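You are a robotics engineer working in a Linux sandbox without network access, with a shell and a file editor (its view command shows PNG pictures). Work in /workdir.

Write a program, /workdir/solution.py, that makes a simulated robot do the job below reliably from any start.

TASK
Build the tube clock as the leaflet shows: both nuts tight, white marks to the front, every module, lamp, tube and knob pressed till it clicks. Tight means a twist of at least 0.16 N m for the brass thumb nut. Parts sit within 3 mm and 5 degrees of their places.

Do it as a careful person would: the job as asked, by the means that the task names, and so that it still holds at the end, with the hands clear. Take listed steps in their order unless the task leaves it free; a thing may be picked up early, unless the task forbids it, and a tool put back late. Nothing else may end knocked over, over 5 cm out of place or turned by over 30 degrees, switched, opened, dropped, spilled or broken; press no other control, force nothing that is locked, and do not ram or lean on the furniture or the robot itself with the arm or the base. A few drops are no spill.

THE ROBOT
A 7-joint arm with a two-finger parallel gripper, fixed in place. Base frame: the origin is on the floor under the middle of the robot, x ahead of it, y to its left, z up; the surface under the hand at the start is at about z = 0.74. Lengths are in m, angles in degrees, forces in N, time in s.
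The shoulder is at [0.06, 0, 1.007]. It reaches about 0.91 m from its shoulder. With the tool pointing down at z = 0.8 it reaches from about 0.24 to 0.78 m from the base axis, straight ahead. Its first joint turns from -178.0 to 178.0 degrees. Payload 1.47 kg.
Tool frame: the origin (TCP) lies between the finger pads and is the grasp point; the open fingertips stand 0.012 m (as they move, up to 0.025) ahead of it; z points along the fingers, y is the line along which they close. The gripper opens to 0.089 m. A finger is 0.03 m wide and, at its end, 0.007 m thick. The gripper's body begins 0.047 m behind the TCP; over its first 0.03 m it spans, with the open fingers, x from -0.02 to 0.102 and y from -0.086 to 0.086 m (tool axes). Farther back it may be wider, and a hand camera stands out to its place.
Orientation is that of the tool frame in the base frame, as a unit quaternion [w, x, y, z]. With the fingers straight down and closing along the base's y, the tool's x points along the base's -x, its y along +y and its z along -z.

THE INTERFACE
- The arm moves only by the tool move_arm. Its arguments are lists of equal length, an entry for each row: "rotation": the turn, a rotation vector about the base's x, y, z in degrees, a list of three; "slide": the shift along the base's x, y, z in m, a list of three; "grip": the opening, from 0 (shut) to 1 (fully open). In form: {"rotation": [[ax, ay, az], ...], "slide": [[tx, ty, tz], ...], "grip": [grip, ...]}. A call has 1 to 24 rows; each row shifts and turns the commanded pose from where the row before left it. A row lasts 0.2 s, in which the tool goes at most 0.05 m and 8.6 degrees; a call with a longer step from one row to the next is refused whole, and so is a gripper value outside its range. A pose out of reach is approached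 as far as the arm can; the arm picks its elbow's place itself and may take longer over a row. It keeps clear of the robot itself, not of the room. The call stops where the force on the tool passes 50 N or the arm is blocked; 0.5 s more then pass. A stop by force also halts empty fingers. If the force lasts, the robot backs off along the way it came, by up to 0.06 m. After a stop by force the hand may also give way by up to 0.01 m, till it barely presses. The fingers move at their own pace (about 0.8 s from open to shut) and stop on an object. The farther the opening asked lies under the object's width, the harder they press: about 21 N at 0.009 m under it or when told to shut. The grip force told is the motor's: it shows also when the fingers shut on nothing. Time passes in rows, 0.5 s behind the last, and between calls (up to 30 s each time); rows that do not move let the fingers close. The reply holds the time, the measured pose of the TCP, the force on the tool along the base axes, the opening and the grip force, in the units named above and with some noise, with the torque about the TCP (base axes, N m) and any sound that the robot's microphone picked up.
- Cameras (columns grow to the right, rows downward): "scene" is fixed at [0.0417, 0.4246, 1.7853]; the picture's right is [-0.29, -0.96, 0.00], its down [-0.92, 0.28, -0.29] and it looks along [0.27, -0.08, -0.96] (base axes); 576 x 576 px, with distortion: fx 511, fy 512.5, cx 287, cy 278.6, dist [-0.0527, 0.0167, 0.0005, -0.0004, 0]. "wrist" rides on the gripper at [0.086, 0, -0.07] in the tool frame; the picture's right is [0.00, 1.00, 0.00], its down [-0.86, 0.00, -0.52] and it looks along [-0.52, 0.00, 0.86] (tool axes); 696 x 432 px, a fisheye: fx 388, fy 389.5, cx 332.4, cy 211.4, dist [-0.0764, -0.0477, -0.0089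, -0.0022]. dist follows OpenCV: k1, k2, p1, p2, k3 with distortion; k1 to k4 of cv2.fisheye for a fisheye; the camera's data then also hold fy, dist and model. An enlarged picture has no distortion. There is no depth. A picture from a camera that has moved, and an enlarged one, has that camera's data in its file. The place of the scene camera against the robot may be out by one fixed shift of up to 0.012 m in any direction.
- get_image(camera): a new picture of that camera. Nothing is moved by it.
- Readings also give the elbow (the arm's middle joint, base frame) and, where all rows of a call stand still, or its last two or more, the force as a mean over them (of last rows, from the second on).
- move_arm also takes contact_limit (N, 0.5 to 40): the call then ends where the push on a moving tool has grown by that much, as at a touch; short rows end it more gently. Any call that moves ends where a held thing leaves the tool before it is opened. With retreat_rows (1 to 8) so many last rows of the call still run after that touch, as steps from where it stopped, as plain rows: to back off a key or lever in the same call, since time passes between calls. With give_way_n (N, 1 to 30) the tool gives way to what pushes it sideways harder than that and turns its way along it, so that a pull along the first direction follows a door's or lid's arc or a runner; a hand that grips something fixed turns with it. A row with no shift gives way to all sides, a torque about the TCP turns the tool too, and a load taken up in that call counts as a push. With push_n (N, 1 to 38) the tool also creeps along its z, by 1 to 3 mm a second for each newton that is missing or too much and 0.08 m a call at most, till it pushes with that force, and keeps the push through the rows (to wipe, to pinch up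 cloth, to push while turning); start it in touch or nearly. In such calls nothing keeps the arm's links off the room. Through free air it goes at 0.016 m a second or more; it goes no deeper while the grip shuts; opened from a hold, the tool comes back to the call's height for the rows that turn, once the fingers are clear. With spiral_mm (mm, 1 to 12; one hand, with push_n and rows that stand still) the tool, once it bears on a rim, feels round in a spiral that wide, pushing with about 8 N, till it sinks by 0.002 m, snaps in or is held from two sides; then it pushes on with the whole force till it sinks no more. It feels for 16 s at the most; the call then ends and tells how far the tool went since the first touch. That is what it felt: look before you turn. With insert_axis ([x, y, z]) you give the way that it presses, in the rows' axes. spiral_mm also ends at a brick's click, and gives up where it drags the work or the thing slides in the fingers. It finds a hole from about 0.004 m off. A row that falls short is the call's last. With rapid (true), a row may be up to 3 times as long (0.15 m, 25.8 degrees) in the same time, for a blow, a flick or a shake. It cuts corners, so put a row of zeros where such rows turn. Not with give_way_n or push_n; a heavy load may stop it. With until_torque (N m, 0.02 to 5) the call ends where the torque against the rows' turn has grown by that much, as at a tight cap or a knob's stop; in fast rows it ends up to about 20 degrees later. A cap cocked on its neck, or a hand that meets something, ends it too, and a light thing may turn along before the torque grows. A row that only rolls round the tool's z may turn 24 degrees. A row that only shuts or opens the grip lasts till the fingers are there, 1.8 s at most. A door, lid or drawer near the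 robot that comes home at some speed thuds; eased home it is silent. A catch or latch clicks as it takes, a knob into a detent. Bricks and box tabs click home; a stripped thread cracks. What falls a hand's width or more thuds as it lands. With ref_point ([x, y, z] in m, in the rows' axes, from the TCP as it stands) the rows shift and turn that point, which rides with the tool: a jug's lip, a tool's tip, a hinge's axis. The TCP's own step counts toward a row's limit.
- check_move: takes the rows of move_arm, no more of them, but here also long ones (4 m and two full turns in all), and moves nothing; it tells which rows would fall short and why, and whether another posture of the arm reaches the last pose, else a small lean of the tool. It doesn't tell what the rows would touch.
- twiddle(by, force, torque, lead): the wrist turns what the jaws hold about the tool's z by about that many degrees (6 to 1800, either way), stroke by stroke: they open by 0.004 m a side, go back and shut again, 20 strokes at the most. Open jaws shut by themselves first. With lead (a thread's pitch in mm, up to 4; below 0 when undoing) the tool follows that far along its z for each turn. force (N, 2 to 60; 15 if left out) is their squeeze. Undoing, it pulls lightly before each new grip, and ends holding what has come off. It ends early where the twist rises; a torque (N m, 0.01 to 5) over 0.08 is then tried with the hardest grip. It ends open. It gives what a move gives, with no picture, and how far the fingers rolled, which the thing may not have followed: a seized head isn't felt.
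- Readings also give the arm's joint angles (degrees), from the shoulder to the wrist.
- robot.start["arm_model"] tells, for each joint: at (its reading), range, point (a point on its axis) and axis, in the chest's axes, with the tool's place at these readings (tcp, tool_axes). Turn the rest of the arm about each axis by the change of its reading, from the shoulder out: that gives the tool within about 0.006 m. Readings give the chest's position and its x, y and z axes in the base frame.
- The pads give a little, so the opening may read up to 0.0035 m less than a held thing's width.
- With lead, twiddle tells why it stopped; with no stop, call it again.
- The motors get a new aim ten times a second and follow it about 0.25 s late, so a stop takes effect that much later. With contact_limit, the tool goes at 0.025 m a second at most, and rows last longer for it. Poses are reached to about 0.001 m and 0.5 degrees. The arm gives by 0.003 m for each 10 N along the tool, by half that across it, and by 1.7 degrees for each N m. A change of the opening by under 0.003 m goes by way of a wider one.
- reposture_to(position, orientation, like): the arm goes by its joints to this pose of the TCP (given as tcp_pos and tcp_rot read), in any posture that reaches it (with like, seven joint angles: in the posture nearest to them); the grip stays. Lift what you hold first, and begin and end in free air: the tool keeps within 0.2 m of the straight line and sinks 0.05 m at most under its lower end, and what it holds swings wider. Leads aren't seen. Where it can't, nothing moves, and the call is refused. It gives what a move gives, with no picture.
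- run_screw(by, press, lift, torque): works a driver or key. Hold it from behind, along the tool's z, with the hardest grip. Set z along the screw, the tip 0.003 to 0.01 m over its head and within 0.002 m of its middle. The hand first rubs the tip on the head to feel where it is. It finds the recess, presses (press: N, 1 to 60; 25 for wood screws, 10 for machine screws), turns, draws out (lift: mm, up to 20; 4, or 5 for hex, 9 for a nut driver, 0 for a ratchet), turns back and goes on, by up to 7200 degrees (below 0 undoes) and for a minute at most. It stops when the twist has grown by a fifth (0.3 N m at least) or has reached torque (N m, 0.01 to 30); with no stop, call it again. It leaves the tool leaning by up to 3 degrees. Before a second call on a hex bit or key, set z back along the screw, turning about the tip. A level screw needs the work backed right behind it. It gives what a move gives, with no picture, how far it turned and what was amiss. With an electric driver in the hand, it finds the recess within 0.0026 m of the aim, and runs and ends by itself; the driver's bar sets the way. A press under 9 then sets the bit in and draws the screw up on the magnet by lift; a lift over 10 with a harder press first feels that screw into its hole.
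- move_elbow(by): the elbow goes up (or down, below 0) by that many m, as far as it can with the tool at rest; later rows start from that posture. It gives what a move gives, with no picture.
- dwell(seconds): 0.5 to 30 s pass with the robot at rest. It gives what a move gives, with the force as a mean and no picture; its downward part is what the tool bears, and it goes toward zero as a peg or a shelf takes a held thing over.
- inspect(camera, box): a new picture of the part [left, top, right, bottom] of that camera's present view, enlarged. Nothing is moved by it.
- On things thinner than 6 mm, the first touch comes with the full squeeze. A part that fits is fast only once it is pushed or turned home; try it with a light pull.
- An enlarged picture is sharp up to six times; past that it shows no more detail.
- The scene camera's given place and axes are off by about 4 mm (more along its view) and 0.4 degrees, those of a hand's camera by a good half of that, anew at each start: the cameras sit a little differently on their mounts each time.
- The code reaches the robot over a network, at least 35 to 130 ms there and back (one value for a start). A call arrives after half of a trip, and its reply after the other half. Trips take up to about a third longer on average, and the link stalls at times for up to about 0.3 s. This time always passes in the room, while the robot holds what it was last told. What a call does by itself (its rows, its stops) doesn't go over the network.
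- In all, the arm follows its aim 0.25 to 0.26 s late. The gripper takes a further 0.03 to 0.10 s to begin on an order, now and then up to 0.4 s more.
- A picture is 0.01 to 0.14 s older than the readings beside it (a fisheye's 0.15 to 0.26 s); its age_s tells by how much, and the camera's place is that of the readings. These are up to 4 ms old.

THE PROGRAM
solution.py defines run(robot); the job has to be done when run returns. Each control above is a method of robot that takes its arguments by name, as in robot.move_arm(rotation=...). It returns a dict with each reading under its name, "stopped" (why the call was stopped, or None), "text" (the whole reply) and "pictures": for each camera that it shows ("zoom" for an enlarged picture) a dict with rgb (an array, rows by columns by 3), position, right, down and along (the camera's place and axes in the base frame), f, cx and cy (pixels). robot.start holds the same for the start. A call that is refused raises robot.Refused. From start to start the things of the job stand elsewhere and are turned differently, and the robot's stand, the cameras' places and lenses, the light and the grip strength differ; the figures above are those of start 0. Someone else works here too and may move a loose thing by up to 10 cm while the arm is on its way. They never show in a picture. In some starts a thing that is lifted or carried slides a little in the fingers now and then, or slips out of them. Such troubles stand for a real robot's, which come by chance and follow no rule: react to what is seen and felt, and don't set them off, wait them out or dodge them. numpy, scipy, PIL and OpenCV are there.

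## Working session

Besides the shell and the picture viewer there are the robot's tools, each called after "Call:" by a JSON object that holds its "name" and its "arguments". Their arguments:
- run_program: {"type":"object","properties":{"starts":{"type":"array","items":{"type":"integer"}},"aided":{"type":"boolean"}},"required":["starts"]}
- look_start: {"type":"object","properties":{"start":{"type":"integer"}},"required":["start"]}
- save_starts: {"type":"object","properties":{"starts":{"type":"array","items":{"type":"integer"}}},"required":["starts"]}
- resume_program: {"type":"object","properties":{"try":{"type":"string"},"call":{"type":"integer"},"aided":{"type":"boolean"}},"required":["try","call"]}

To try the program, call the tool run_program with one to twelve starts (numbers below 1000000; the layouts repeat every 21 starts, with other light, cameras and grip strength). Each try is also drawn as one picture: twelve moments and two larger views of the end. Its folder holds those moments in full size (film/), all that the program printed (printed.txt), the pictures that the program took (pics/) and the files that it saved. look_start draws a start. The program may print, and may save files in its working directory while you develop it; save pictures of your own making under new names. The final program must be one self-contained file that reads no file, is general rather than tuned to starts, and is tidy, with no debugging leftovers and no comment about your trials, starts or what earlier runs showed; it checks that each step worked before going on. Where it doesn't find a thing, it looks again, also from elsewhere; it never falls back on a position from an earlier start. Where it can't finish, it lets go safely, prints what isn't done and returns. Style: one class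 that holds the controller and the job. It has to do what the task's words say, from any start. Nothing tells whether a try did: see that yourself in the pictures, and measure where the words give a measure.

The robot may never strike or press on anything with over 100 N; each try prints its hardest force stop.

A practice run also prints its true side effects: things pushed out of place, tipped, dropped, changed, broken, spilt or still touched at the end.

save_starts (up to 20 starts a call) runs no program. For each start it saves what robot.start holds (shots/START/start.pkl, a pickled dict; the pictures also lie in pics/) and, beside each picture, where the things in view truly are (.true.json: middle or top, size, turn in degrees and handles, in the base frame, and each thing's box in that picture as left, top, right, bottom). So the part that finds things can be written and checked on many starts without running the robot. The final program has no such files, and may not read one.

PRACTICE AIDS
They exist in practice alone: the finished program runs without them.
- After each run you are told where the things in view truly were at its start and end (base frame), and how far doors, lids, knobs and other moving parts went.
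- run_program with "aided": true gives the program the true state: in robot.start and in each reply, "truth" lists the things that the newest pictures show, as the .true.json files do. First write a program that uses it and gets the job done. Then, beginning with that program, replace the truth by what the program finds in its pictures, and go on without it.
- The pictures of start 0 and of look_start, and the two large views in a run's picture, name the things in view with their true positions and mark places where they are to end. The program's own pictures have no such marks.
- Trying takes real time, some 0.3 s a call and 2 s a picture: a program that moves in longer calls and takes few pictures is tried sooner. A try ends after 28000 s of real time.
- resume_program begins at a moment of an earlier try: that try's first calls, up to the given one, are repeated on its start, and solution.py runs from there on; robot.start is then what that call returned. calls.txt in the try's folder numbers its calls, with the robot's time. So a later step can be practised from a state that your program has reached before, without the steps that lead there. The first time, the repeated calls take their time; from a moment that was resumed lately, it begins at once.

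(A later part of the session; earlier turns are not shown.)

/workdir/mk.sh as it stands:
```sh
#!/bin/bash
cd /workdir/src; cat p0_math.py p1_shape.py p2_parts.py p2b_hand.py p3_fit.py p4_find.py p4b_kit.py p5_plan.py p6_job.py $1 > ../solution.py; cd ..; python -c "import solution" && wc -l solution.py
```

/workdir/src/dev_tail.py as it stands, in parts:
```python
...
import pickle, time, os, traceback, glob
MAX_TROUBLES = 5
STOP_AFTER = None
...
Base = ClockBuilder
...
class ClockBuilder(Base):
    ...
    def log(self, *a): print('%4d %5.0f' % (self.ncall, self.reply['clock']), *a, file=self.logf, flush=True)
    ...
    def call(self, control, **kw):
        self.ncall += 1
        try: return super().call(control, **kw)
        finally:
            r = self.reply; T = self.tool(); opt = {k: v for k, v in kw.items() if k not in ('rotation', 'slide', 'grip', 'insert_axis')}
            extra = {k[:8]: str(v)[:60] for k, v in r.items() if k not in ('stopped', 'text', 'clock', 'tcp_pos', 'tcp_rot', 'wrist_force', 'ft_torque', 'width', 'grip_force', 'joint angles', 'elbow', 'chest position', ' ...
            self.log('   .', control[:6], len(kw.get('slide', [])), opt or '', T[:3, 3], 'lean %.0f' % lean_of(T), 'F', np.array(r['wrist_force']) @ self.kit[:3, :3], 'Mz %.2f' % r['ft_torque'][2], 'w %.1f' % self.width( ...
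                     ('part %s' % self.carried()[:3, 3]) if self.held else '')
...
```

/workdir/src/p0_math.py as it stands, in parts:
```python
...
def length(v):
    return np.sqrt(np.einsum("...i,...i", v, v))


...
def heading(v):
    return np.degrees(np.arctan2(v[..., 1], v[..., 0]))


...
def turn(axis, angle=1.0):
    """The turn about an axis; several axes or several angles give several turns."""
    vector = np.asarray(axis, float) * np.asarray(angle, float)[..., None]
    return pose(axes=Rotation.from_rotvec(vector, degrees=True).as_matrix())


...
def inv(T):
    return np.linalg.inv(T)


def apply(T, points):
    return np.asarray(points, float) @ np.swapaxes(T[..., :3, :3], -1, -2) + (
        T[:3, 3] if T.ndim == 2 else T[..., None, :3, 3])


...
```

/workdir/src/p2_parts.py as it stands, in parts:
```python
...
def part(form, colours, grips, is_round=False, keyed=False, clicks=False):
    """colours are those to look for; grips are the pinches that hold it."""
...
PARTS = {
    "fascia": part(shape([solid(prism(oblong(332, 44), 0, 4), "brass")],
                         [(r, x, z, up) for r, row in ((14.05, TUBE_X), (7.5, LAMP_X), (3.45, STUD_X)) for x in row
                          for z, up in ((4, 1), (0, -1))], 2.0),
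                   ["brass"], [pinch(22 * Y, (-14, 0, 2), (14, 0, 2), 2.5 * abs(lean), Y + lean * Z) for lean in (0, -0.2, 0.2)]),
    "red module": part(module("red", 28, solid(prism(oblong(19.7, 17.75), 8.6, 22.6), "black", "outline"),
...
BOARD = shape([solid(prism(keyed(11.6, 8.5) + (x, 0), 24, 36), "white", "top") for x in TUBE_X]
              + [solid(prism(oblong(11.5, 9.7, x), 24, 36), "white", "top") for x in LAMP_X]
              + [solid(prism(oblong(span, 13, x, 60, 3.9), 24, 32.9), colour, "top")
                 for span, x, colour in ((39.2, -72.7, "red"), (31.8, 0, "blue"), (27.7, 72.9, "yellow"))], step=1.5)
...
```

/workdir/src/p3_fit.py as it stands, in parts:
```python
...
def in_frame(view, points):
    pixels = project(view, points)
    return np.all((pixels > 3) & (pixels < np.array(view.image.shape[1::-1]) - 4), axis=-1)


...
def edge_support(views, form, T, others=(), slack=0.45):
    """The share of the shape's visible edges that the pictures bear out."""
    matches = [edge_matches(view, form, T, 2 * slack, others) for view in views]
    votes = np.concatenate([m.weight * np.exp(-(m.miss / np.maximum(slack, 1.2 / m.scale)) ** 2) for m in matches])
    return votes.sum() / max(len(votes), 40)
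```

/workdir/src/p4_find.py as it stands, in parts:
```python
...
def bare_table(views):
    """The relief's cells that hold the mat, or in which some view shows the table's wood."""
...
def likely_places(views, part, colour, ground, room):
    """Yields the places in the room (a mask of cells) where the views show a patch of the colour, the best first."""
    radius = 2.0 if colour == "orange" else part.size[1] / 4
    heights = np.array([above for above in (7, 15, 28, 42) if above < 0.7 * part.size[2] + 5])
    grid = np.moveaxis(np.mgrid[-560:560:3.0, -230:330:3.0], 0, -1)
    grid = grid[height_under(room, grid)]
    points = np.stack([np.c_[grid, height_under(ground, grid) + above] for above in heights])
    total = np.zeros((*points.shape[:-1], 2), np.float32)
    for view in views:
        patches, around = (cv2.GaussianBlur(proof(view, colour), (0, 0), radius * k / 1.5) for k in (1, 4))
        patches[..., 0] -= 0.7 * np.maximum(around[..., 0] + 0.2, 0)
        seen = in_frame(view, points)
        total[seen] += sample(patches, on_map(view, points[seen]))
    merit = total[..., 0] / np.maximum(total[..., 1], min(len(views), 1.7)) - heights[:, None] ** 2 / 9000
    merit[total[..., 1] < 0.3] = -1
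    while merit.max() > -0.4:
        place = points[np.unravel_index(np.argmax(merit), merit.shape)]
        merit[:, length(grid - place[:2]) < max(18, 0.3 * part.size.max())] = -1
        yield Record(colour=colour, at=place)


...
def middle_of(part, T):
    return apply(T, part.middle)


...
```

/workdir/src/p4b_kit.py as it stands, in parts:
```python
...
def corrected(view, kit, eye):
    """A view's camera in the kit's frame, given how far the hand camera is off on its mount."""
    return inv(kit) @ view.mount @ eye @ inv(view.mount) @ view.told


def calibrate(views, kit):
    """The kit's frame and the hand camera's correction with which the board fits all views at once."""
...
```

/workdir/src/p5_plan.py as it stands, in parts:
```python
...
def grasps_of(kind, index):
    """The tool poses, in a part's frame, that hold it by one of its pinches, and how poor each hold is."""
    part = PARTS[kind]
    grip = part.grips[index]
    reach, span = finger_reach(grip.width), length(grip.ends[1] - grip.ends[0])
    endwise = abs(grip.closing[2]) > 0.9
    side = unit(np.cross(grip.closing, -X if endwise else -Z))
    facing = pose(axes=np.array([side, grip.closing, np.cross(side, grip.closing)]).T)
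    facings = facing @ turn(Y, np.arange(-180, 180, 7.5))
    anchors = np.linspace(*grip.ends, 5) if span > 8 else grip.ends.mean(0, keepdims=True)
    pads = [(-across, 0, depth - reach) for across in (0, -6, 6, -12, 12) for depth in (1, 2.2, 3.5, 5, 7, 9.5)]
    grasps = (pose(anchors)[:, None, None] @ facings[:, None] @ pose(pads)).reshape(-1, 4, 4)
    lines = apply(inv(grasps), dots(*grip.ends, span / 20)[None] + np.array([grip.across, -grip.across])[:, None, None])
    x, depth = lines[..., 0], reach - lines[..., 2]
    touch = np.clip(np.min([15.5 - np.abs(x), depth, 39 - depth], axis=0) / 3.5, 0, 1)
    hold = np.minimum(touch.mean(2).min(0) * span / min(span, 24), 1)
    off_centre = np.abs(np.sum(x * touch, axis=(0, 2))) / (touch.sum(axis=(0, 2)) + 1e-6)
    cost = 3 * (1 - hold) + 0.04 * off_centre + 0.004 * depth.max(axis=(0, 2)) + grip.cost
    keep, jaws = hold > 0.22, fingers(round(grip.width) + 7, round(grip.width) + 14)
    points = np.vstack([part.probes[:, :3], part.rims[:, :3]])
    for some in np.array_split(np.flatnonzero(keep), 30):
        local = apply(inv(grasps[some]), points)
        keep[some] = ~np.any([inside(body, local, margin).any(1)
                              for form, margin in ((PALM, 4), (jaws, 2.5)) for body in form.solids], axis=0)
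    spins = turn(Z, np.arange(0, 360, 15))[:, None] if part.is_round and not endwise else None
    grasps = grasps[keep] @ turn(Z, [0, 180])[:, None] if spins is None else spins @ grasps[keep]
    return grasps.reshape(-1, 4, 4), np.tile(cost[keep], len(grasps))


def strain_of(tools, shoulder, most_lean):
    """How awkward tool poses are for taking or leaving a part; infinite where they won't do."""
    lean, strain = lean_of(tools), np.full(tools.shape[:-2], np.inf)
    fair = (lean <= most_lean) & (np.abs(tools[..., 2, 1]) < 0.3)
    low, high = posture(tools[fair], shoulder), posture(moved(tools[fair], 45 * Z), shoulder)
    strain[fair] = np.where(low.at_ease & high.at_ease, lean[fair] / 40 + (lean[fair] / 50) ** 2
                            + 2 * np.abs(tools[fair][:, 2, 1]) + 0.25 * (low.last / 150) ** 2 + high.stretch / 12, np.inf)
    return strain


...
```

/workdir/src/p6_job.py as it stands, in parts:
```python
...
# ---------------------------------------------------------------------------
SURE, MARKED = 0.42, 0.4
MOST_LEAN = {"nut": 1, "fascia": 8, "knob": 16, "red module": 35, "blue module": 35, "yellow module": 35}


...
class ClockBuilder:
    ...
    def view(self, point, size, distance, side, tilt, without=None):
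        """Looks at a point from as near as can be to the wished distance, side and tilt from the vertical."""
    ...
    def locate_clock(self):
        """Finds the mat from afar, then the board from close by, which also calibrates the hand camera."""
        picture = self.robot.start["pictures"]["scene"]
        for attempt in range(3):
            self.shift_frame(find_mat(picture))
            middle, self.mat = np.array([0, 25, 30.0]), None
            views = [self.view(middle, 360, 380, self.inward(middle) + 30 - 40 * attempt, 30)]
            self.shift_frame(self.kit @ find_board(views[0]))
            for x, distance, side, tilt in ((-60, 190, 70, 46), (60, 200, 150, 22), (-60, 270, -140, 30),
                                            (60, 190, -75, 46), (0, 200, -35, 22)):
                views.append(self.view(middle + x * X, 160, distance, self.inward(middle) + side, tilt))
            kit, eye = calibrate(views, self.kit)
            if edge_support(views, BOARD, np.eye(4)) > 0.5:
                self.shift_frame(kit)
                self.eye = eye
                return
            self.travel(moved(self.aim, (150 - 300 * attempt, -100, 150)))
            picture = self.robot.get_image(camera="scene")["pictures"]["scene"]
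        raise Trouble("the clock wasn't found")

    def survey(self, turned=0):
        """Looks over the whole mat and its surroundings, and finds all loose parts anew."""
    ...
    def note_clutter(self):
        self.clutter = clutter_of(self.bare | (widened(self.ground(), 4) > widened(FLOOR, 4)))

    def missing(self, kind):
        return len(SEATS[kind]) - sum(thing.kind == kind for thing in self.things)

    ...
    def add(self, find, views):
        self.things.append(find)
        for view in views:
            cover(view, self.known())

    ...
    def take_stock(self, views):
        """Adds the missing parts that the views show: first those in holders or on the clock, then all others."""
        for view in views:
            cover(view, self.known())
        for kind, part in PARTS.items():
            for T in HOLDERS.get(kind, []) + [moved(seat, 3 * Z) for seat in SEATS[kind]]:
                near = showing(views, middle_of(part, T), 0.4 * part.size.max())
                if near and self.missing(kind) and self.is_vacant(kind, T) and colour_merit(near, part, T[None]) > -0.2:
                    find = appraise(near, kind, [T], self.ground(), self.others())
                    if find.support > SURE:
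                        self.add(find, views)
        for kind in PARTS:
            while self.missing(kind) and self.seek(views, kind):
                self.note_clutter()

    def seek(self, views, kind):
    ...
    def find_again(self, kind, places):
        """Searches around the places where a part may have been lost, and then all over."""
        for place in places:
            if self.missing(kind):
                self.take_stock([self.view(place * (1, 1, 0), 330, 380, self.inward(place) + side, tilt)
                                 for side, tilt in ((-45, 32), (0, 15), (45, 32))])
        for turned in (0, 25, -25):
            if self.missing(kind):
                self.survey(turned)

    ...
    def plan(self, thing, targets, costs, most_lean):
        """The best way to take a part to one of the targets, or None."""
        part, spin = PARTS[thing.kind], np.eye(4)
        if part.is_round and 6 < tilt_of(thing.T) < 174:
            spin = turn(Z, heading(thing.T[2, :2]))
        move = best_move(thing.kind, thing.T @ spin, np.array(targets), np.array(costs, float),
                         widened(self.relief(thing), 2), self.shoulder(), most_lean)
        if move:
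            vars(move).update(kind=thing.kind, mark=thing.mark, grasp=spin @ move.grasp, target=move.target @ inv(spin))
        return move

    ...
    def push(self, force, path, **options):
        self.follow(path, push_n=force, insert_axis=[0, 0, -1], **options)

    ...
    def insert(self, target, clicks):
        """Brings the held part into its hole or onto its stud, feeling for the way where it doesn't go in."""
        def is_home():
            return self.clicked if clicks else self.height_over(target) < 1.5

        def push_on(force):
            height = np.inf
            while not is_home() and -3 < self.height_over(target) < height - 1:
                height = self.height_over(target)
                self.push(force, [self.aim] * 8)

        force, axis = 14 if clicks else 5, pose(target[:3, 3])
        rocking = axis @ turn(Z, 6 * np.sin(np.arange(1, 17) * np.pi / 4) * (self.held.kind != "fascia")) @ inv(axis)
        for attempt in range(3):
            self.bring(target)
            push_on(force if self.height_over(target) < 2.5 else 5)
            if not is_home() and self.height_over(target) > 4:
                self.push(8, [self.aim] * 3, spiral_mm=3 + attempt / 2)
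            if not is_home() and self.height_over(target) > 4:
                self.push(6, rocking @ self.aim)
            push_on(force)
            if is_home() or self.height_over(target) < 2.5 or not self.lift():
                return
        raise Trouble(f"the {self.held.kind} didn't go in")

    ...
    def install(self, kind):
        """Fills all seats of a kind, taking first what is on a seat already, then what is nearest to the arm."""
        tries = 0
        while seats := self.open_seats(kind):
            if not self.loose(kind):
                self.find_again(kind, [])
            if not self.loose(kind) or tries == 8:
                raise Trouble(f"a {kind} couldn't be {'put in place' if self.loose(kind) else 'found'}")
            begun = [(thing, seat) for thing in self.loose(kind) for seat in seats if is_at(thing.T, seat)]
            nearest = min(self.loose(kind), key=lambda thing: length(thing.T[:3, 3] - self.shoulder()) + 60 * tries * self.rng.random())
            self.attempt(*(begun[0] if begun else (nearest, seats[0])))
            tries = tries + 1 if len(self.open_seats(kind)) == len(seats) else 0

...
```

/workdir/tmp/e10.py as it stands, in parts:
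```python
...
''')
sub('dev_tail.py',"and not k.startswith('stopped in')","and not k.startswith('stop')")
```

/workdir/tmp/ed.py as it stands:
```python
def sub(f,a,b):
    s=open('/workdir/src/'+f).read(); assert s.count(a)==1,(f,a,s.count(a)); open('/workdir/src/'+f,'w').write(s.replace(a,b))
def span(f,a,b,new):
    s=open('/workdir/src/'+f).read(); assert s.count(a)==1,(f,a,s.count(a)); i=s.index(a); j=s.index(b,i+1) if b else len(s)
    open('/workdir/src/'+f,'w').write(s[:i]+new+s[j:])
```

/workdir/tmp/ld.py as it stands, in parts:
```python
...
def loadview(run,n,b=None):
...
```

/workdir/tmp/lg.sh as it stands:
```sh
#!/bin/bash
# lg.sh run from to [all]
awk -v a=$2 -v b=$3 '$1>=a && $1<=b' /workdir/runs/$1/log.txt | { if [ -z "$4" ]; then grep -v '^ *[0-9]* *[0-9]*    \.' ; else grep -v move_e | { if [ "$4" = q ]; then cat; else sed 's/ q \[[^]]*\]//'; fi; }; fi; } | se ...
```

View /workdir/tmp/a.png

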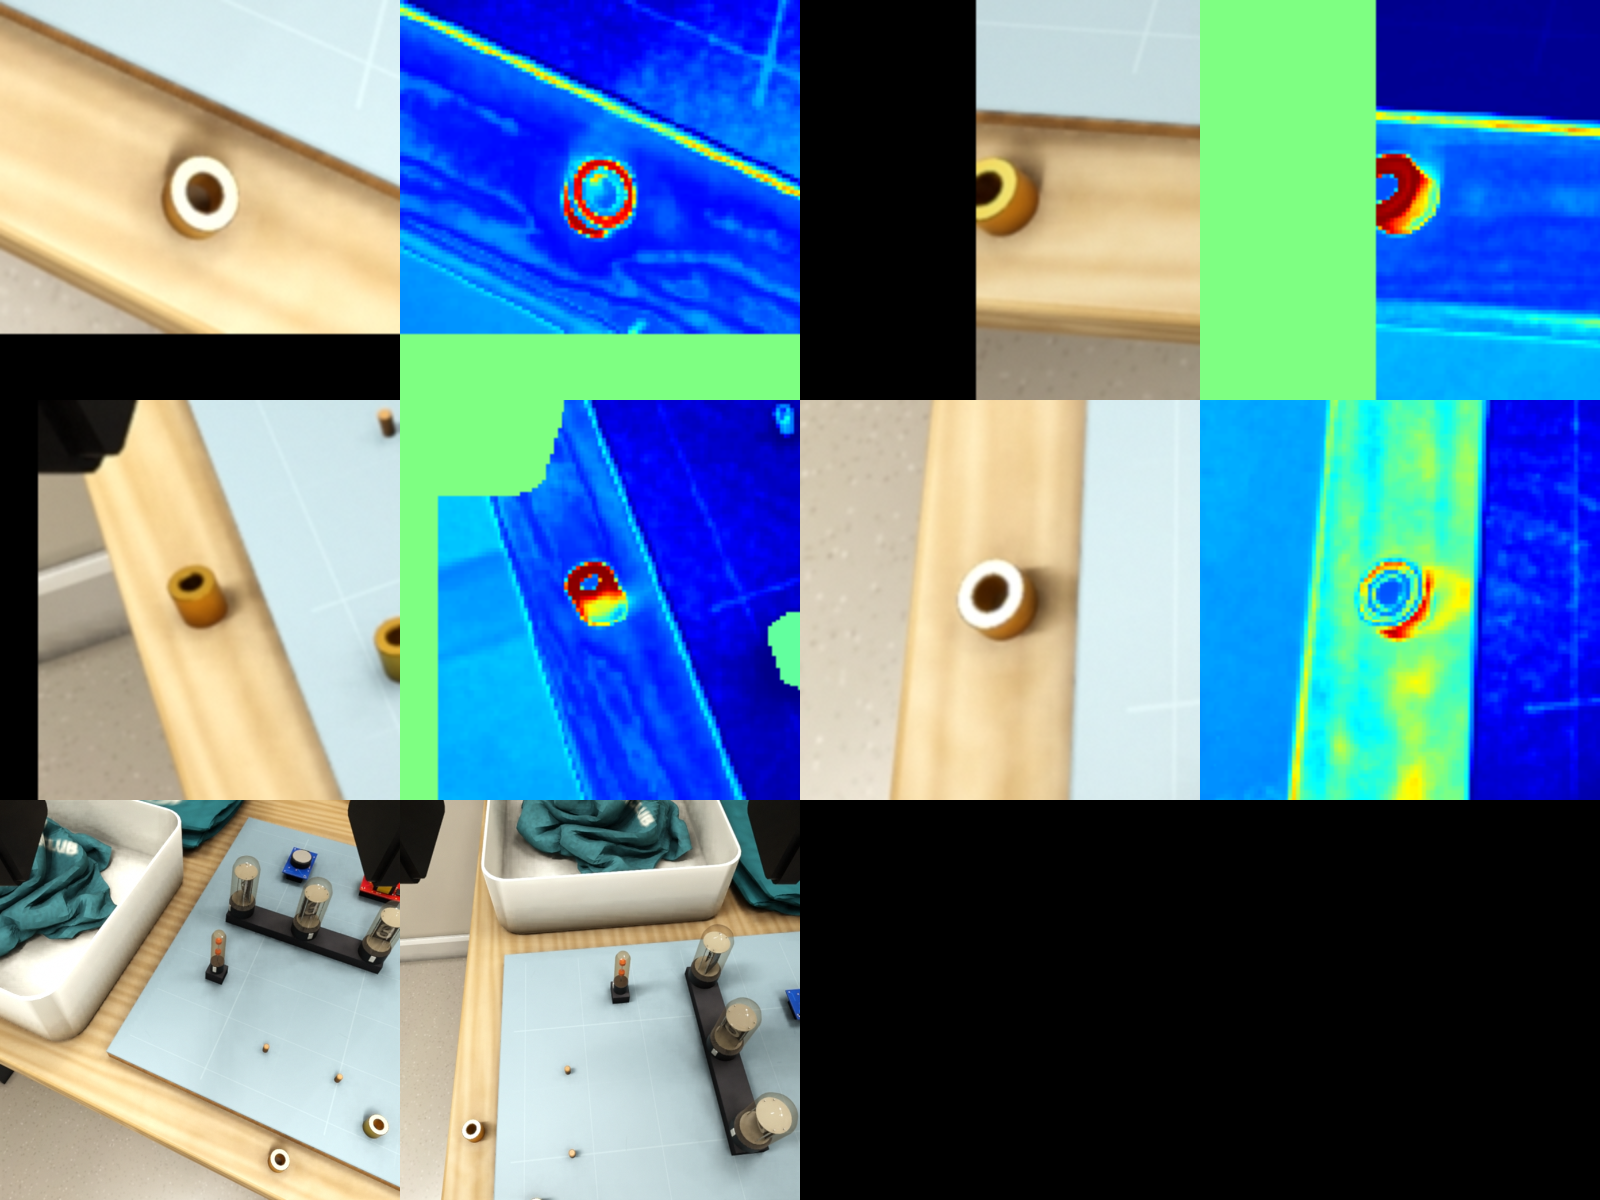

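```bash
cd /workdir && cat > tmp/e13.py <<'EOF'
import sys; sys.path.insert(0,'/workdir/tmp')
from ed import *
sub('p4_find.py','''        seen = in_frame(view, points)
        total[seen]''','''        strength, straight = (cv2.GaussianBlur(edges, (0, 0), part.size[1] / 3) for edges in (length(view.grain), view.grain))
        patches[..., 0] -= np.clip(0.6 - 6 * (strength - length(straight)), 0, 0.6) * patches[..., 1]
        seen = in_frame(view, points)
        total[seen]''')
sub('p4_find.py','while merit.max() > -0.4:','while merit.max() > -0.5:')
span('p5_plan.py','    spins = turn(Z, np.arange(0, 360, 15))[:, None] if','\n\n\ndef strain_of','''    if endwise or not part.is_round:
        return (grasps[keep] @ turn(Z, [0, 180])[:, None]).reshape(-1, 4, 4), np.tile(cost[keep], 2)
    spins = np.arange(0, 360, 15)
    on_edges = (kind == "tube") & (spins % 30 == 0)  # A tube has twelve sides, and keeps its turn best between two flats.
    return (turn(Z, spins)[:, None] @ grasps[keep]).reshape(-1, 4, 4), np.add.outer(0.9 * on_edges, cost[keep]).ravel()''')
f='p6_job.py'
sub(f,'spin = turn(Z, heading(thing.T[2, :2]))','spin = turn(Z, heading(thing.T[2, :2]) + 15)')
sub(f,'edge_support(views, BOARD, np.eye(4)) > 0.5:','edge_support(views, BOARD, np.eye(4)) > 0.72 - 0.08 * attempt:')
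sub(f,'''        for place in places:
            if self.missing(kind):
                self.take''','''        for place in places:
            if any(map(self.missing, PARTS)):
                self.take''')
sub(f,'''            if self.missing(kind):
                self.survey(turned)''','''            if self.missing(kind) and self.reply["clock"] < PATIENCE:
                self.survey(turned)''')
sub(f,'''            for kind in PARTS:
                if self.missing(kind):
                    self.find_again(kind, [last, near] if length((last - near)[:2]) > 150 else [near])
''','''            self.find_again(thing.kind, [last, near] if length((last - near)[:2]) > 150 else [near])
''')
sub(f,'or tries == 8:','or tries == 8 or self.reply["clock"] > PATIENCE:')
sub(f,'SURE, MARKED = 0.42, 0.4\n','SURE, MARKED = 0.42, 0.4\nPATIENCE = 5000\n')
sub(f,'''        rocking = axis @ turn(Z, 6 * np.sin(np.arange(1, 17) * np.pi / 4) * (self.held.kind != "fascia")) @ inv(axis)
''','''        sway = np.sin(np.arange(1, 17) * np.pi / 4) * (self.held.kind != "fascia")
''')
sub(f,'self.push(6, rocking @ self.aim)','self.push(6, axis @ turn(Z, (6 + 2.5 * attempt) * sway) @ inv(axis) @ self.aim)')
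sub('dev_tail.py','''        self.ncall += 1
        try: return super().call''','''        self.ncall += 1
        if time.time() - self.t0 > MAX_REAL: self.troubles = 99; globals()['PATIENCE'] = 0
        try: return super().call''')
sub('dev_tail.py','MAX_TROUBLES = 5','MAX_TROUBLES = 4\nMAX_REAL = 2700')
EOF
python tmp/e13.py; rm tmp/resume*.pk; ./mk.sh dev_tail.py; cat > tmp/reg.py <<'EOF'
from ld import *
NAMES={'fascia':'fascia','red module':'red','blue module':'blue','yellow module':'yellow','tube':'digit','lamp':'colon','nut':'thumb','knob':'knob','spacer':'spacer'}
def survey_of(run):
    ns=sorted(int(p.split('_')[-1][:-3]) for p in glob.glob(f'/workdir/runs/{run}/view_*.pk'))
    L=[l.split() for l in open(f'/workdir/runs/{run}/log.txt') if ' look ' in l]
    sv=[int(l[0]) for l in L if l[-1]=='300'][:16]
    cal=[loadview(run,n) for n in ns[:6]]
    kit,eye=calibrate(cal,cal[1].kit)
    V=[loadview(run,n) for n in sv]
    for v in V: v.camera=corrected(v,kit,eye); v.hand=[(f,inv(kit)@v.kit@T) for f,T in v.hand]; v.maps={}
    truth={}
    for v in V:
        for t in v.truth: truth[(t['name'],tuple(np.round(t['centre'],2)))]=t
    return kit,V,list(truth.values())
def check(run):
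    kit,V,truth=survey_of(run)
    b=Base.__new__(Base); b.kit=kit; b.things=[]; b.rng=np.random.default_rng(0); b.reply={'chest position':np.array([0,0,1.007])}
    asked=[]
    b.examine=lambda f: asked.append(f)
    t=time.process_time()
    b.bare=bare_table(V); b.note_clutter(); b.take_stock(V)
    out=[]
    def err(f):
        return min([length(apply(inv(kit),1000*np.array(x['centre']))-middle_of(PARTS[f.kind],f.T)) for x in truth if NAMES[f.kind] in x['name']]+[999])
    print(run,'%.0fs'%(time.process_time()-t),'missing',{k:b.missing(k) for k in PARTS if b.missing(k)},'wrong',[(f.kind,middle_of(PARTS[f.kind],f.T).round(),round(err(f))) for f in b.things if err(f)>6],
          'asked',[(f.kind,round(float(f.support),2),round(err(f))) for f in asked],flush=True)
if __name__=='__main__':
    for run in sys.argv[1:]: check(run)
EOF
cd tmp; (OMP_NUM_THREADS=1 python reg.py 023_start6 023_start5 023_start7 023_start8 014_start9 014_start12 > r1.txt 2>&1 &) ; OMP_NUM_THREADS=1 python reg.py 021_start0 021_start1 021_start2 021_start3 021_start4 021_start6; sleep 20; cat r1.txt
```

```text
1799 solution.py
021_start0 64s missing {} wrong [('knob', array([325., 108.,   9.]), 999), ('knob', array([374.,  89.,   9.]), 999)] asked []
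021_start1 62s missing {} wrong [('knob', array([325., 108.,   9.]), 999), ('knob', array([394., 117.,  10.]), 999)] asked []
021_start2 63s missing {} wrong [('knob', array([380., 108.,   9.]), 999), ('knob', array([325., 108.,   9.]), 999)] asked []
021_start3 95s missing {} wrong [('knob', array([325., 108.,   9.]), 999), ('knob', array([372.,  97.,   9.]), 999)] asked []
021_start4 47s missing {} wrong [('knob', array([337., 117.,   9.]), 999), ('knob', array([393., 100.,   9.]), 999)] asked []
021_start6 58s missing {} wrong [('knob', array([325., 108.,   9.]), 999), ('knob', array([365., 106.,   9.]), 999)] asked []
023_start6 58s missing {} wrong [('knob', array([325., 108.,   9.]), 999), ('knob', array([365., 106.,   9.]), 999)] asked []
023_start5 54s missing {} wrong [('knob', array([325., 108.,   9.]), 999), ('knob', array([380., 108.,   9.]), 999)] asked []
023_start7 64s missing {} wrong [('knob', array([325., 108.,   9.]), 999), ('knob', array([380., 108.,   9.]), 999)] asked []
023_start8 78s missing {'knob': 1} wrong [('knob', array([382., 113.,   9.]), 999)] asked [('knob', 0.31, 999), ('knob', 0.31, 999)]
014_start9 53s missing {} wrong [('knob', array([325., 108.,   9.]), 999), ('knob', array([396., 117.,   9.]), 999)] asked []
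014_start12 40s missing {} wrong [('knob', array([380., 109.,   9.]), 55)] asked []
```

```bash
cd /workdir; tail -n 400 tmp/top.log | head -20 | cut -c1-150; rm -rf runs/00* runs/010* runs/011* runs/012* runs/013* runs/015* runs/016* runs/017* runs/018* runs/020* runs/022* runs/024*; df -h . | tail -1
```

```text
40.3/651 0.1/15 0.6/13 0.0/4 0.0/3 
02:24:33
Mem:            3984         947        2997          13         269        3037
40.5/655 0.1/15 0.6/13 0.0/4 0.0/3 
02:25:33
Mem:            3984         945        2995          13         274        3039
40.3/657 0.1/15 0.6/13 0.0/4 0.0/3 
02:26:33
Mem:            3984         933        3012          13         268        3051
40.5/630 0.1/15 0.6/13 0.0/4 0.0/3 
02:27:33
Mem:            3984         934        3013          13         266        3050
40.7/647 0.1/15 0.6/13 0.0/4 0.0/3 
02:28:33
Mem:            3984         922        3022          13         269        3062
40.8/632 0.1/15 0.6/13 0.0/4 0.0/3 
02:29:33
Mem:            3984         915        3033          13         265        3069
40.8/632 0.1/15 0.6/13 0.0/4 0.0/3 
02:30:33
/dev/vda        252G  3.5G   78G   5% /
```

Call:
{"name": "run_program", "arguments": {"starts": [26,28,29,30,31], "aided": true}}

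```text
start 26: the program ran to its end; ended at 1008 s after 471 calls; force stops 0; side effects: none; picture: runs/025_start26/film.png
truly, at the start (base frame, m): brass spacer middle [0.235, 0.494, 0.759], turned 129.0 degrees; brass spacer middle [0.268, 0.732, 0.759], turned -87.0 degrees; gold fascia middle [0.316, 0.344, 0.768], turned -45.0 degrees; brass thumb nut middle [0.495, 0.17, 0.76], turned -45.0 degrees; brass thumb nut middle [0.535, 0.112, 0.76], turned 134.0 degrees; digit tube middle [0.23, 0.612, 0.793], turned -45.0 degrees; digit tube middle [0.184, 0.658, 0.793], turned -10.0 degrees; digit tube middle [0.138, 0.704, 0.793], turned -95.0 degrees; digit tube middle [0.583, 0.258, 0.793], turned -25.0 degrees; digit tube middle [0.629, 0.212, 0.793], turned -115.0 degrees; digit tube middle [0.675, 0.166, 0.793], turned -45.0 degrees; colon lamp middle [0.088, 0.647, 0.787], turned -45.0 degrees; colon lamp middle [0.619, 0.117, 0.787], turned -45.0 degrees; red power module middle [0.29, 0.679, 0.768], turned -45.0 degrees; blue timer module middle [0.226, 0.743, 0.766], turned 45.0 degrees; yellow receiver module middle [0.65, 0.318, 0.767], turned -45.0 degrees
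truly, at the end (base frame, m): gold fascia middle [0.394, 0.422, 0.792], turned -45.0 degrees; brass thumb nut middle [0.286, 0.529, 0.802], turned -123.0 degrees; brass thumb nut middle [0.502, 0.315, 0.802], turned -5.0 degrees; digit tube middle [0.381, 0.435, 0.817], turned -45.0 degrees; digit tube middle [0.449, 0.367, 0.817], turned -45.0 degrees; digit tube middle [0.475, 0.341, 0.817], turned -44.0 degrees; digit tube middle [0.313, 0.502, 0.817], turned -45.0 degrees; digit tube middle [0.339, 0.477, 0.817], turned -45.0 degrees; digit tube middle [0.407, 0.409, 0.817], turned -45.0 degrees; colon lamp middle [0.428, 0.388, 0.811], turned -44.0 degrees; colon lamp middle [0.36, 0.456, 0.811], turned -44.0 degrees; red power module middle [0.385, 0.515, 0.79], turned -45.0 degrees; blue timer module middle [0.437, 0.464, 0.787], turned -45.0 degrees; yellow receiver module middle [0.487, 0.413, 0.788], turned -45.0 degrees; cream setting knob middle [0.339, 0.562, 0.797], turned -2.0 degrees; cream setting knob middle [0.534, 0.367, 0.797], turned -24.0 degrees
The clock is built.

start 28: the program ran to its end; ended at 1153 s after 515 calls; force stops 0; side effects: none; picture: runs/025_start28/film.png
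truly, at the start (base frame, m): brass spacer middle [0.423, 0.594, 0.759], turned 108.0 degrees; brass spacer middle [0.278, 0.778, 0.759], turned -19.0 degrees; gold fascia middle [0.281, 0.38, 0.768], turned -45.0 degrees; brass thumb nut middle [0.46, 0.205, 0.76], turned -45.0 degrees; brass thumb nut middle [0.513, 0.176, 0.76], turned 81.0 degrees; digit tube middle [0.194, 0.647, 0.793], turned -45.0 degrees; digit tube middle [0.148, 0.693, 0.793], turned -10.0 degrees; digit tube middle [0.102, 0.739, 0.793], turned -95.0 degrees; digit tube middle [0.548, 0.294, 0.793], turned -25.0 degrees; digit tube middle [0.594, 0.248, 0.793], turned -115.0 degrees; digit tube middle [0.64, 0.202, 0.793], turned -45.0 degrees; colon lamp middle [0.053, 0.682, 0.787], turned -45.0 degrees; colon lamp middle [0.583, 0.152, 0.787], turned -45.0 degrees; red power module middle [0.28, 0.714, 0.763], turned -46.0 degrees; blue timer module middle [0.191, 0.778, 0.766], turned 45.0 degrees; yellow receiver module middle [0.615, 0.354, 0.767], turned -45.0 degrees
truly, at the end (base frame, m): gold fascia middle [0.359, 0.457, 0.792], turned -45.0 degrees; brass thumb nut middle [0.251, 0.565, 0.802], turned -121.0 degrees; brass thumb nut middle [0.466, 0.35, 0.802], turned -27.0 degrees; digit tube middle [0.371, 0.444, 0.817], turned -45.0 degrees; digit tube middle [0.414, 0.402, 0.817], turned -45.0 degrees; digit tube middle [0.439, 0.377, 0.817], turned -45.0 degrees; digit tube middle [0.278, 0.538, 0.817], turned -45.0 degrees; digit tube middle [0.303, 0.512, 0.817], turned -45.0 degrees; digit tube middle [0.346, 0.47, 0.817], turned -45.0 degrees; colon lamp middle [0.392, 0.423, 0.811], turned -47.0 degrees; colon lamp middle [0.325, 0.491, 0.811], turned -33.0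 degrees; red power module middle [0.349, 0.55, 0.791], turned -45.0 degrees; blue timer module middle [0.401, 0.5, 0.787], turned -45.0 degrees; yellow receiver module middle [0.452, 0.448, 0.788], turned -45.0 degrees; cream setting knob middle [0.303, 0.597, 0.797], turned 7.0 degrees; cream setting knob middle [0.499, 0.402, 0.797], turned -12.0 degrees
Trying again: the knob is no longer where it was.
The clock is built.

start 29: the program ran to its end; ended at 1392 s after 467 calls; force stops 0; side effects: none; picture: runs/025_start29/film.png
truly, at the start (base frame, m): brass spacer middle [0.089, 0.416, 0.747], turned -170.0 degrees; gold fascia middle [0.281, 0.309, 0.768], turned -45.0 degrees; brass thumb nut middle [0.46, 0.134, 0.76], turned -45.0 degrees; brass thumb nut middle [0.502, 0.092, 0.76], turned -45.0 degrees; digit tube middle [0.194, 0.576, 0.793], turned -45.0 degrees; digit tube middle [0.148, 0.622, 0.793], turned -10.0 degrees; digit tube middle [0.102, 0.668, 0.793], turned -95.0 degrees; digit tube middle [0.548, 0.223, 0.793], turned -25.0 degrees; digit tube middle [0.621, 0.239, 0.765], turned 135.0 degrees; digit tube middle [0.642, 0.199, 0.765], turned 149.0 degrees; colon lamp middle [0.053, 0.612, 0.787], turned -45.0 degrees; colon lamp middle [0.583, 0.081, 0.787], turned -45.0 degrees; red power module middle [0.254, 0.644, 0.768], turned -45.0 degrees; blue timer module middle [0.191, 0.707, 0.766], turned 45.0 degrees; yellow receiver module middle [0.615, 0.283, 0.767], turned -45.0 degrees; cream setting knob middle [0.667, 0.24, 0.761], turned -42.0 degrees
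truly, at the end (base frame, m): brass spacer middle [0.251, 0.494, 0.783], turned 178.0 degrees; brass spacer middle [-0.004, 0.643, 0.747], turned 95.0 degrees; gold fascia middle [0.281, 0.309, 0.768], turned -45.0 degrees; brass thumb nut middle [0.46, 0.134, 0.76], turned -45.0 degrees; brass thumb nut middle [0.502, 0.092, 0.76], turned -45.0 degrees; digit tube middle [0.194, 0.576, 0.793], turned -45.0 degrees; digit tube middle [0.148, 0.622, 0.793], turned -10.0 degrees; digit tube middle [0.102, 0.668, 0.793], turned -95.0 degrees; digit tube middle [0.595, 0.177, 0.793], turned -74.0 degrees; digit tube middle [0.621, 0.239, 0.765], turned 135.0 degrees; digit tube middle [0.64, 0.129, 0.793], turned -116.0 degrees; colon lamp middle [0.053, 0.612, 0.787], turned -45.0 degrees; colon lamp middle [0.583, 0.081, 0.787], turned -45.0 degrees; red power module middle [0.35, 0.48, 0.79], turned -45.0 degrees; blue timer module middle [0.401, 0.429, 0.787], turned -45.0 degrees; yellow receiver module middle [0.452, 0.378, 0.788], turned -45.0 degrees
Giving up: a spacer couldn't be put in place.
Not done: spacer, fascia, nut, lamp, tube, knob.

start 30: the program ran to its end; ended at 1124 s after 503 calls; force stops 0; side effects: none; picture: runs/025_start30/film.png
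truly, at the start (base frame, m): brass spacer middle [0.052, 0.504, 0.747], turned -47.0 degrees; brass spacer middle [0.141, 0.499, 0.759], turned 35.0 degrees; gold fascia middle [0.316, 0.344, 0.768], turned -45.0 degrees; brass thumb nut middle [0.498, 0.147, 0.76], turned -88.0 degrees; brass thumb nut middle [0.537, 0.127, 0.76], turned -45.0 degrees; digit tube middle [0.23, 0.612, 0.793], turned -45.0 degrees; digit tube middle [0.184, 0.658, 0.793], turned -10.0 degrees; digit tube middle [0.138, 0.704, 0.793], turned -95.0 degrees; digit tube middle [0.583, 0.258, 0.793], turned -25.0 degrees; digit tube middle [0.629, 0.212, 0.793], turned -115.0 degrees; digit tube middle [0.675, 0.166, 0.793], turned -45.0 degrees; colon lamp middle [0.088, 0.647, 0.787], turned -45.0 degrees; colon lamp middle [0.619, 0.117, 0.787], turned -45.0 degrees; red power module middle [0.29, 0.679, 0.768], turned -45.0 degrees; blue timer module middle [0.226, 0.743, 0.766], turned 45.0 degrees; yellow receiver module middle [0.65, 0.318, 0.767], turned -45.0 degrees
truly, at the end (base frame, m): gold fascia middle [0.393, 0.421, 0.792], turned -45.0 degrees; brass thumb nut middle [0.286, 0.53, 0.802], turned 135.0 degrees; brass thumb nut middle [0.501, 0.315, 0.802], turned -144.0 degrees; digit tube middle [0.381, 0.435, 0.817], turned -45.0 degrees; digit tube middle [0.448, 0.367, 0.817], turned -45.0 degrees; digit tube middle [0.474, 0.342, 0.817], turned -45.0 degrees; digit tube middle [0.313, 0.503, 0.817], turned -45.0 degrees; digit tube middle [0.338, 0.477, 0.817], turned -45.0 degrees; digit tube middle [0.406, 0.409, 0.817], turned -45.0 degrees; colon lamp middle [0.427, 0.388, 0.811], turned -44.0 degrees; colon lamp middle [0.359, 0.456, 0.811], turned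 -43.0 degrees; red power module middle [0.385, 0.516, 0.789], turned -45.0 degrees; blue timer module middle [0.435, 0.465, 0.787], turned -45.0 degrees; yellow receiver module middle [0.487, 0.413, 0.789], turned -45.0 degrees; cream setting knob middle [0.338, 0.562, 0.797], turned -5.0 degrees; cream setting knob middle [0.533, 0.367, 0.797], turned 143.0 degrees
The clock is built.

start 31: the program ran to its end; ended at 453 s after 155 calls; force stops 0; side effects: none; picture: runs/025_start31/film.png
truly, at the start (base frame, m): brass spacer middle [0.037, 0.551, 0.759], turned 89.0 degrees; brass spacer middle [0.062, 0.724, 0.747], turned 44.0 degrees; gold fascia middle [0.316, 0.344, 0.768], turned -45.0 degrees; brass thumb nut middle [0.495, 0.17, 0.76], turned -45.0 degrees; brass thumb nut middle [0.537, 0.127, 0.76], turned -45.0 degrees; digit tube middle [0.23, 0.612, 0.793], turned -45.0 degrees; digit tube middle [0.184, 0.658, 0.793], turned -10.0 degrees; digit tube middle [0.138, 0.704, 0.793], turned -95.0 degrees; digit tube middle [0.583, 0.258, 0.793], turned -25.0 degrees; digit tube middle [0.629, 0.212, 0.793], turned -115.0 degrees; digit tube middle [0.675, 0.166, 0.793], turned -45.0 degrees; colon lamp middle [0.088, 0.647, 0.787], turned -45.0 degrees; colon lamp middle [0.619, 0.117, 0.787], turned -45.0 degrees; red power module middle [0.29, 0.679, 0.768], turned -45.0 degrees; blue timer module middle [0.226, 0.743, 0.766], turned 45.0 degrees; yellow receiver module middle [0.65, 0.318, 0.767], turned -45.0 degrees
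truly, at the end (base frame, m): brass spacer middle [0.286, 0.53, 0.783], turned 90.0 degrees; brass spacer middle [0.062, 0.724, 0.747], turned 44.0 degrees; gold fascia middle [0.316, 0.344, 0.768], turned -45.0 degrees; brass thumb nut middle [0.495, 0.17, 0.76], turned -45.0 degrees; brass thumb nut middle [0.537, 0.127, 0.76], turned -45.0 degrees; digit tube middle [0.23, 0.612, 0.793], turned -45.0 degrees; digit tube middle [0.184, 0.658, 0.793], turned -10.0 degrees; digit tube middle [0.138, 0.704, 0.793], turned -95.0 degrees; digit tube middle [0.583, 0.258, 0.793], turned -25.0 degrees; digit tube middle [0.629, 0.212, 0.793], turned -115.0 degrees; digit tube middle [0.675, 0.166, 0.793], turned -45.0 degrees; colon lamp middle [0.088, 0.647, 0.787], turned -45.0 degrees; colon lamp middle [0.619, 0.117, 0.787], turned -45.0 degrees; red power module middle [0.385, 0.516, 0.79], turned -45.0 degrees; blue timer module middle [0.436, 0.465, 0.787], turned -45.0 degrees; yellow receiver module middle [0.487, 0.414, 0.789], turned -45.0 degrees
Trying again: the spacer can't be reached.
Trying again: the spacer can't be reached.
Trying again: the spacer can't be reached.
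Trying again: the spacer can't be reached.
Giving up: dev: too many troubles.
Not done: spacer, fascia, nut, lamp, tube, knob.
```

```bash
cd /workdir; grep -n "ATTEMPT lamp" runs/025_start28/log.txt | cut -c1-100; n=$(grep "ATTEMPT lamp" runs/025_start28/log.txt | head -1 | awk '{print $1}'); tmp/lg.sh 025_start28 $n $((n+40)) all | cut -c1-200
```

```text
403: 323   721 ATTEMPT lamp [-48.   0.  28.] real 1292
428: 342   767 ATTEMPT lamp [48.  0. 28.] real 1351
 323 721 look [152. 0. 50.] 54 TRUE brass thumb nu [152. -0.6 50.4] tilt 0 yaw 18
 323 721 SITS True
 323 721 ATTEMPT lamp [-48. 0. 28.] real 1292
 323 721 EXAMINE lamp [374.5 -57.9 35.1] tilt 0 yaw -1
 324 727 . move_a 24 [288.2 -83.8 137.3] lean 15 F [-0.4 0.8 -0.1] Mz 0.00 w 89.2 
 325 731 . move_a 17 [ 374.8 -138.4 162.4] lean 24 F [-0.4 -0.6 0.2] Mz -0.01 w 89.2 
 326 731 look [374.5 -57.9 35.1] 92 TRUE colon lamp [374.6 -58.3 35.4] tilt 0 yaw -0
 326 731 SEEN lamp [374.2 -57.5 35. ] tilt 0 yaw 0 sup 0.86 mark 1.52 views 1
 326 731 PLAN 5.0s cost 0.11 w 12 gap 6.5 tip [ 0. 0. 29.3] lean 0 -> 0 cam 90 -> 90 to lamp [-48. 0. 59.1] tilt 0 yaw 0
 327 743 . move_a 24 [374.7 -66.1 120.4] lean 3 F [-0.1 -0.2 0.7] Mz 0.00 w 25.0 
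 328 745 . move_a 6 [374.8 -57.3 102.8] lean 0 F [ 0.6 0.6 -0.6] Mz 0.02 w 25.0 
 329 745 look [374.2 -57.5 35. ] 92 TRUE colon lamp [374.6 -58.3 35.4] tilt 0 yaw -0
 330 746 . move_a 1 [375.6 -56.6 93.1] lean 0 F [ 0.3 -0.1 0.1] Mz 0.02 w 25.0 
 331 748 . move_a 7 {cl4} [374.8 -56.1 57.5] lean 0 F [-0.4 -0.4 -0.1] Mz -0.02 w 25.0 
 332 749 . move_a 1 [374.8 -56.1 57.6] lean 0 F [-0.4 -0.2 -0.7] Mz 0.02 w 12.3 
 333 751 . move_a 1 [374.8 -56.1 57.6] lean 0 F [-0.3 -0.7 -0.1] Mz -0.03 w 12.3 
 333 751 PICKED lamp [374.4 -57.5 35.1] tilt 0 yaw -2
 334 752 . move_a 5 {cl15} [375. -56.3 73.2] lean 0 F [-0.1 -0.8 -1.3] Mz -0.02 w 12.3 part [374.9 -57.6 19.6]
 335 756 . move_a 16 [-47.3 1.8 105.1] lean 0 F [ 0. 0.1 -0.4] Mz 0.03 w 12.3 part [-47.2 0.5 51.5]
 336 756 look [-47.2 0.5 82.5] 102 TRUE colon lamp [-47.4 -0.2 81.4] tilt 0 yaw 13
 336 756 HOLD lamp [-47.2 0.5 82.5] tilt 0 yaw 0 by [-0. 0.1 -1. ] [ 0. -1.1 0. ] grip 21.8
 337 758 . move_a 1 [-47.8 0.8 102.5] lean 1 F [-1.3 -0.6 0.7] Mz -0.02 w 12.3 part [-47.9 0.6 47.9]
 338 760 . move_a 6 {cl3} [-47.9 0.6 88.3] lean 1 F [-0.8 2.8 -1.5] Mz -0.07 w 12.3 stopped in row 6: the force on the tool changed by as much a part [-47.9 0.5 33.7]
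 339 762 . move_a 8 {'push_n': 5} [-47.8 0.8 85.6] lean 1 F [0.2 1.2 2.5] Mz -0.01 w 12.3 part [-47.9 0.8 31. ]
 340 764 . move_a 8 {'push_n': 5} [-47.9 0.5 82.9] lean 1 F [-0.4 0.6 5.1] Mz 0.03 w 12.3 {'heard': 'snap'} part [-47.9 0.4 28.3]
 341 765 . move_a 1 [-47.9 0.5 82.8] lean 1 F [0.4 0.1 0.2] Mz -0.02 w 25.1 
 342 767 . move_a 7 [-47.9 -0.2 122.4] lean 1 F [-0.2 -0.2 0.6] Mz 0.01 w 24.7 
 342 767 ATTEMPT lamp [48. 0. 28.] real 1351
 342 767 EXAMINE lamp [-375.4 -56.6 35. ] tilt 0 yaw 2
 343 773 . move_a 24 [-334.7 -122.3 154.9] lean 21 F [ 0.7 0.8 -0.8] Mz 0.01 w 88.2 
 344 775 . move_a 6 [-373. -135.5 158.5] lean 24 F [ 0.2 0.2 -0.2] Mz 0.02 w 88.2 
 345 775 look [-375.4 -56.6 35. ] 92 TRUE colon lamp [-375.6 -56.1 35.4] tilt 0 yaw -0
 345 775 SEEN lamp [-375.6 -56.6 35. ] tilt 0 yaw 0 sup 0.86 mark 1.69 views 1
 345 775 PLAN 0.7s cost 0.11 w 12 gap 6.5 tip [ 0. 0. 29.3] lean 0 -> 0 cam 120 -> 120 to lamp [48. 0. 59.1] tilt 0 yaw 0
 347 783 . move_a 24 [-374.8 -57.6 117.8] lean 0 F [-0.8 0.4 -1.3] Mz 0.03 w 25.5 
 348 785 . move_a 3 [-375.1 -57.3 100.3] lean 0 F [ 0.4 -0.6 0.9] Mz -0.01 w 25.5 
 349 785 look [-375.6 -56.6 35. ] 92 TRUE colon lamp [-375.6 -56.1 35.4] tilt 0 yaw -0
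 350 786 . move_a 1 [-375.2 -56.1 91.2] lean 0 F [-0.6 -0.2 0.6] Mz 0.00 w 25.5 
 351 788 . move_a 7 {cl4} [-374.1 -56.2 57. ] lean 0 F [-0.1 0.1 0.9] Mz -0.01 w 25.5 
 352 789 . move_a 1 [-374.3 -56.3 57.1] lean 0 F [ 0.1 -0.6 -0.2] Mz -0.03 w 12.1 
 353 790 . move_a 1 [-374.3 -56.3 57.1] lean 0 F [-0.1 -0.2 0. ] Mz 0.00 w 12.1 
 353 790 PICKED lamp [-375.6 -56. 34.9] tilt 0 yaw -0
 354 792 . move_a 5 {cl15} [-375.1 -57.1 74.1] lean 0 F [-0. -0.1 0.8] Mz 0.01 w 12.1 part [-375.6 -56.4 20.9]
 355 796 . move_a 19 [ 49. -2. 104.4] lean 0 F [-0.3 -0.1 -0.7] Mz -0.02 w 12.1 part [48.7 -1.3 51.2]
 356 796 look [48.6 -1.3 82.2] 102 TRUE colon lamp [48.8 -1.8 81.4] tilt 0 yaw -2
 356 796 HOLD lamp [48.6 -1.3 82.2] tilt 0 yaw 0 by [ 0.1 -0.1 -0.7] [ 0. -1.1 0. ] grip 20.8
 357 798 . move_a 1 [ 49.8 -2.8 101.4] lean 1 F [-0.7 -0.6 -0.4] Mz 0.01 w 12.1 part [48.9 -1.2 47.5]
 358 800 . move_a 6 {cl3} [48.8 -1.2 82.3] lean 1 F [-0.3 1.4 -0.8] Mz -0.05 w 12.1 stopped in row 6: the force on the tool changed by as much a {'heard': 'snap'} part [48. 0.4 28.4]
 359 801 . move_a 1 [48.8 -1.5 83.4] lean 1 F [0.2 0.4 0.1] Mz 0.02 w 25.4 
 360 803 . move_a 7 [ 48.1 -2. 126.3] lean 1 F [ 0.1 -0.4 -0.7] Mz -0.01 w 25.4 
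 360 803 ATTEMPT tube [-114. 0. 27.5] real 1388
 360 803 EXAMINE tube [249.7 17.6 41. ] tilt 0 yaw 19
 361 809 . move_a 24 [233.9 -50.8 161.2] lean 19 F [ 0.1 0.1 -0.9] Mz 0.04 w 88.8 
 362 811 . move_a 8 [275.1 -61. 169. ] lean 24 F [-0.5 0.8 -0.4] Mz 0.00 w 88.8 
 363 811 look [249.7 17.6 41. ] 105 TRUE digit tube [249.6 17.6 41.4] tilt 0 yaw 20
 363 811 SEEN tube [249.3 17.9 40.9] tilt 0 yaw 20 sup 0.77 mark 1.54 views 1
 363 811 PLAN 8.9s cost 0.12 w 25 gap 6.5 tip [ 0. 0. 35.] lean 0 -> 0 cam 95 -> 75 to tube [-114. 0. 65.] tilt 0 yaw 0
```

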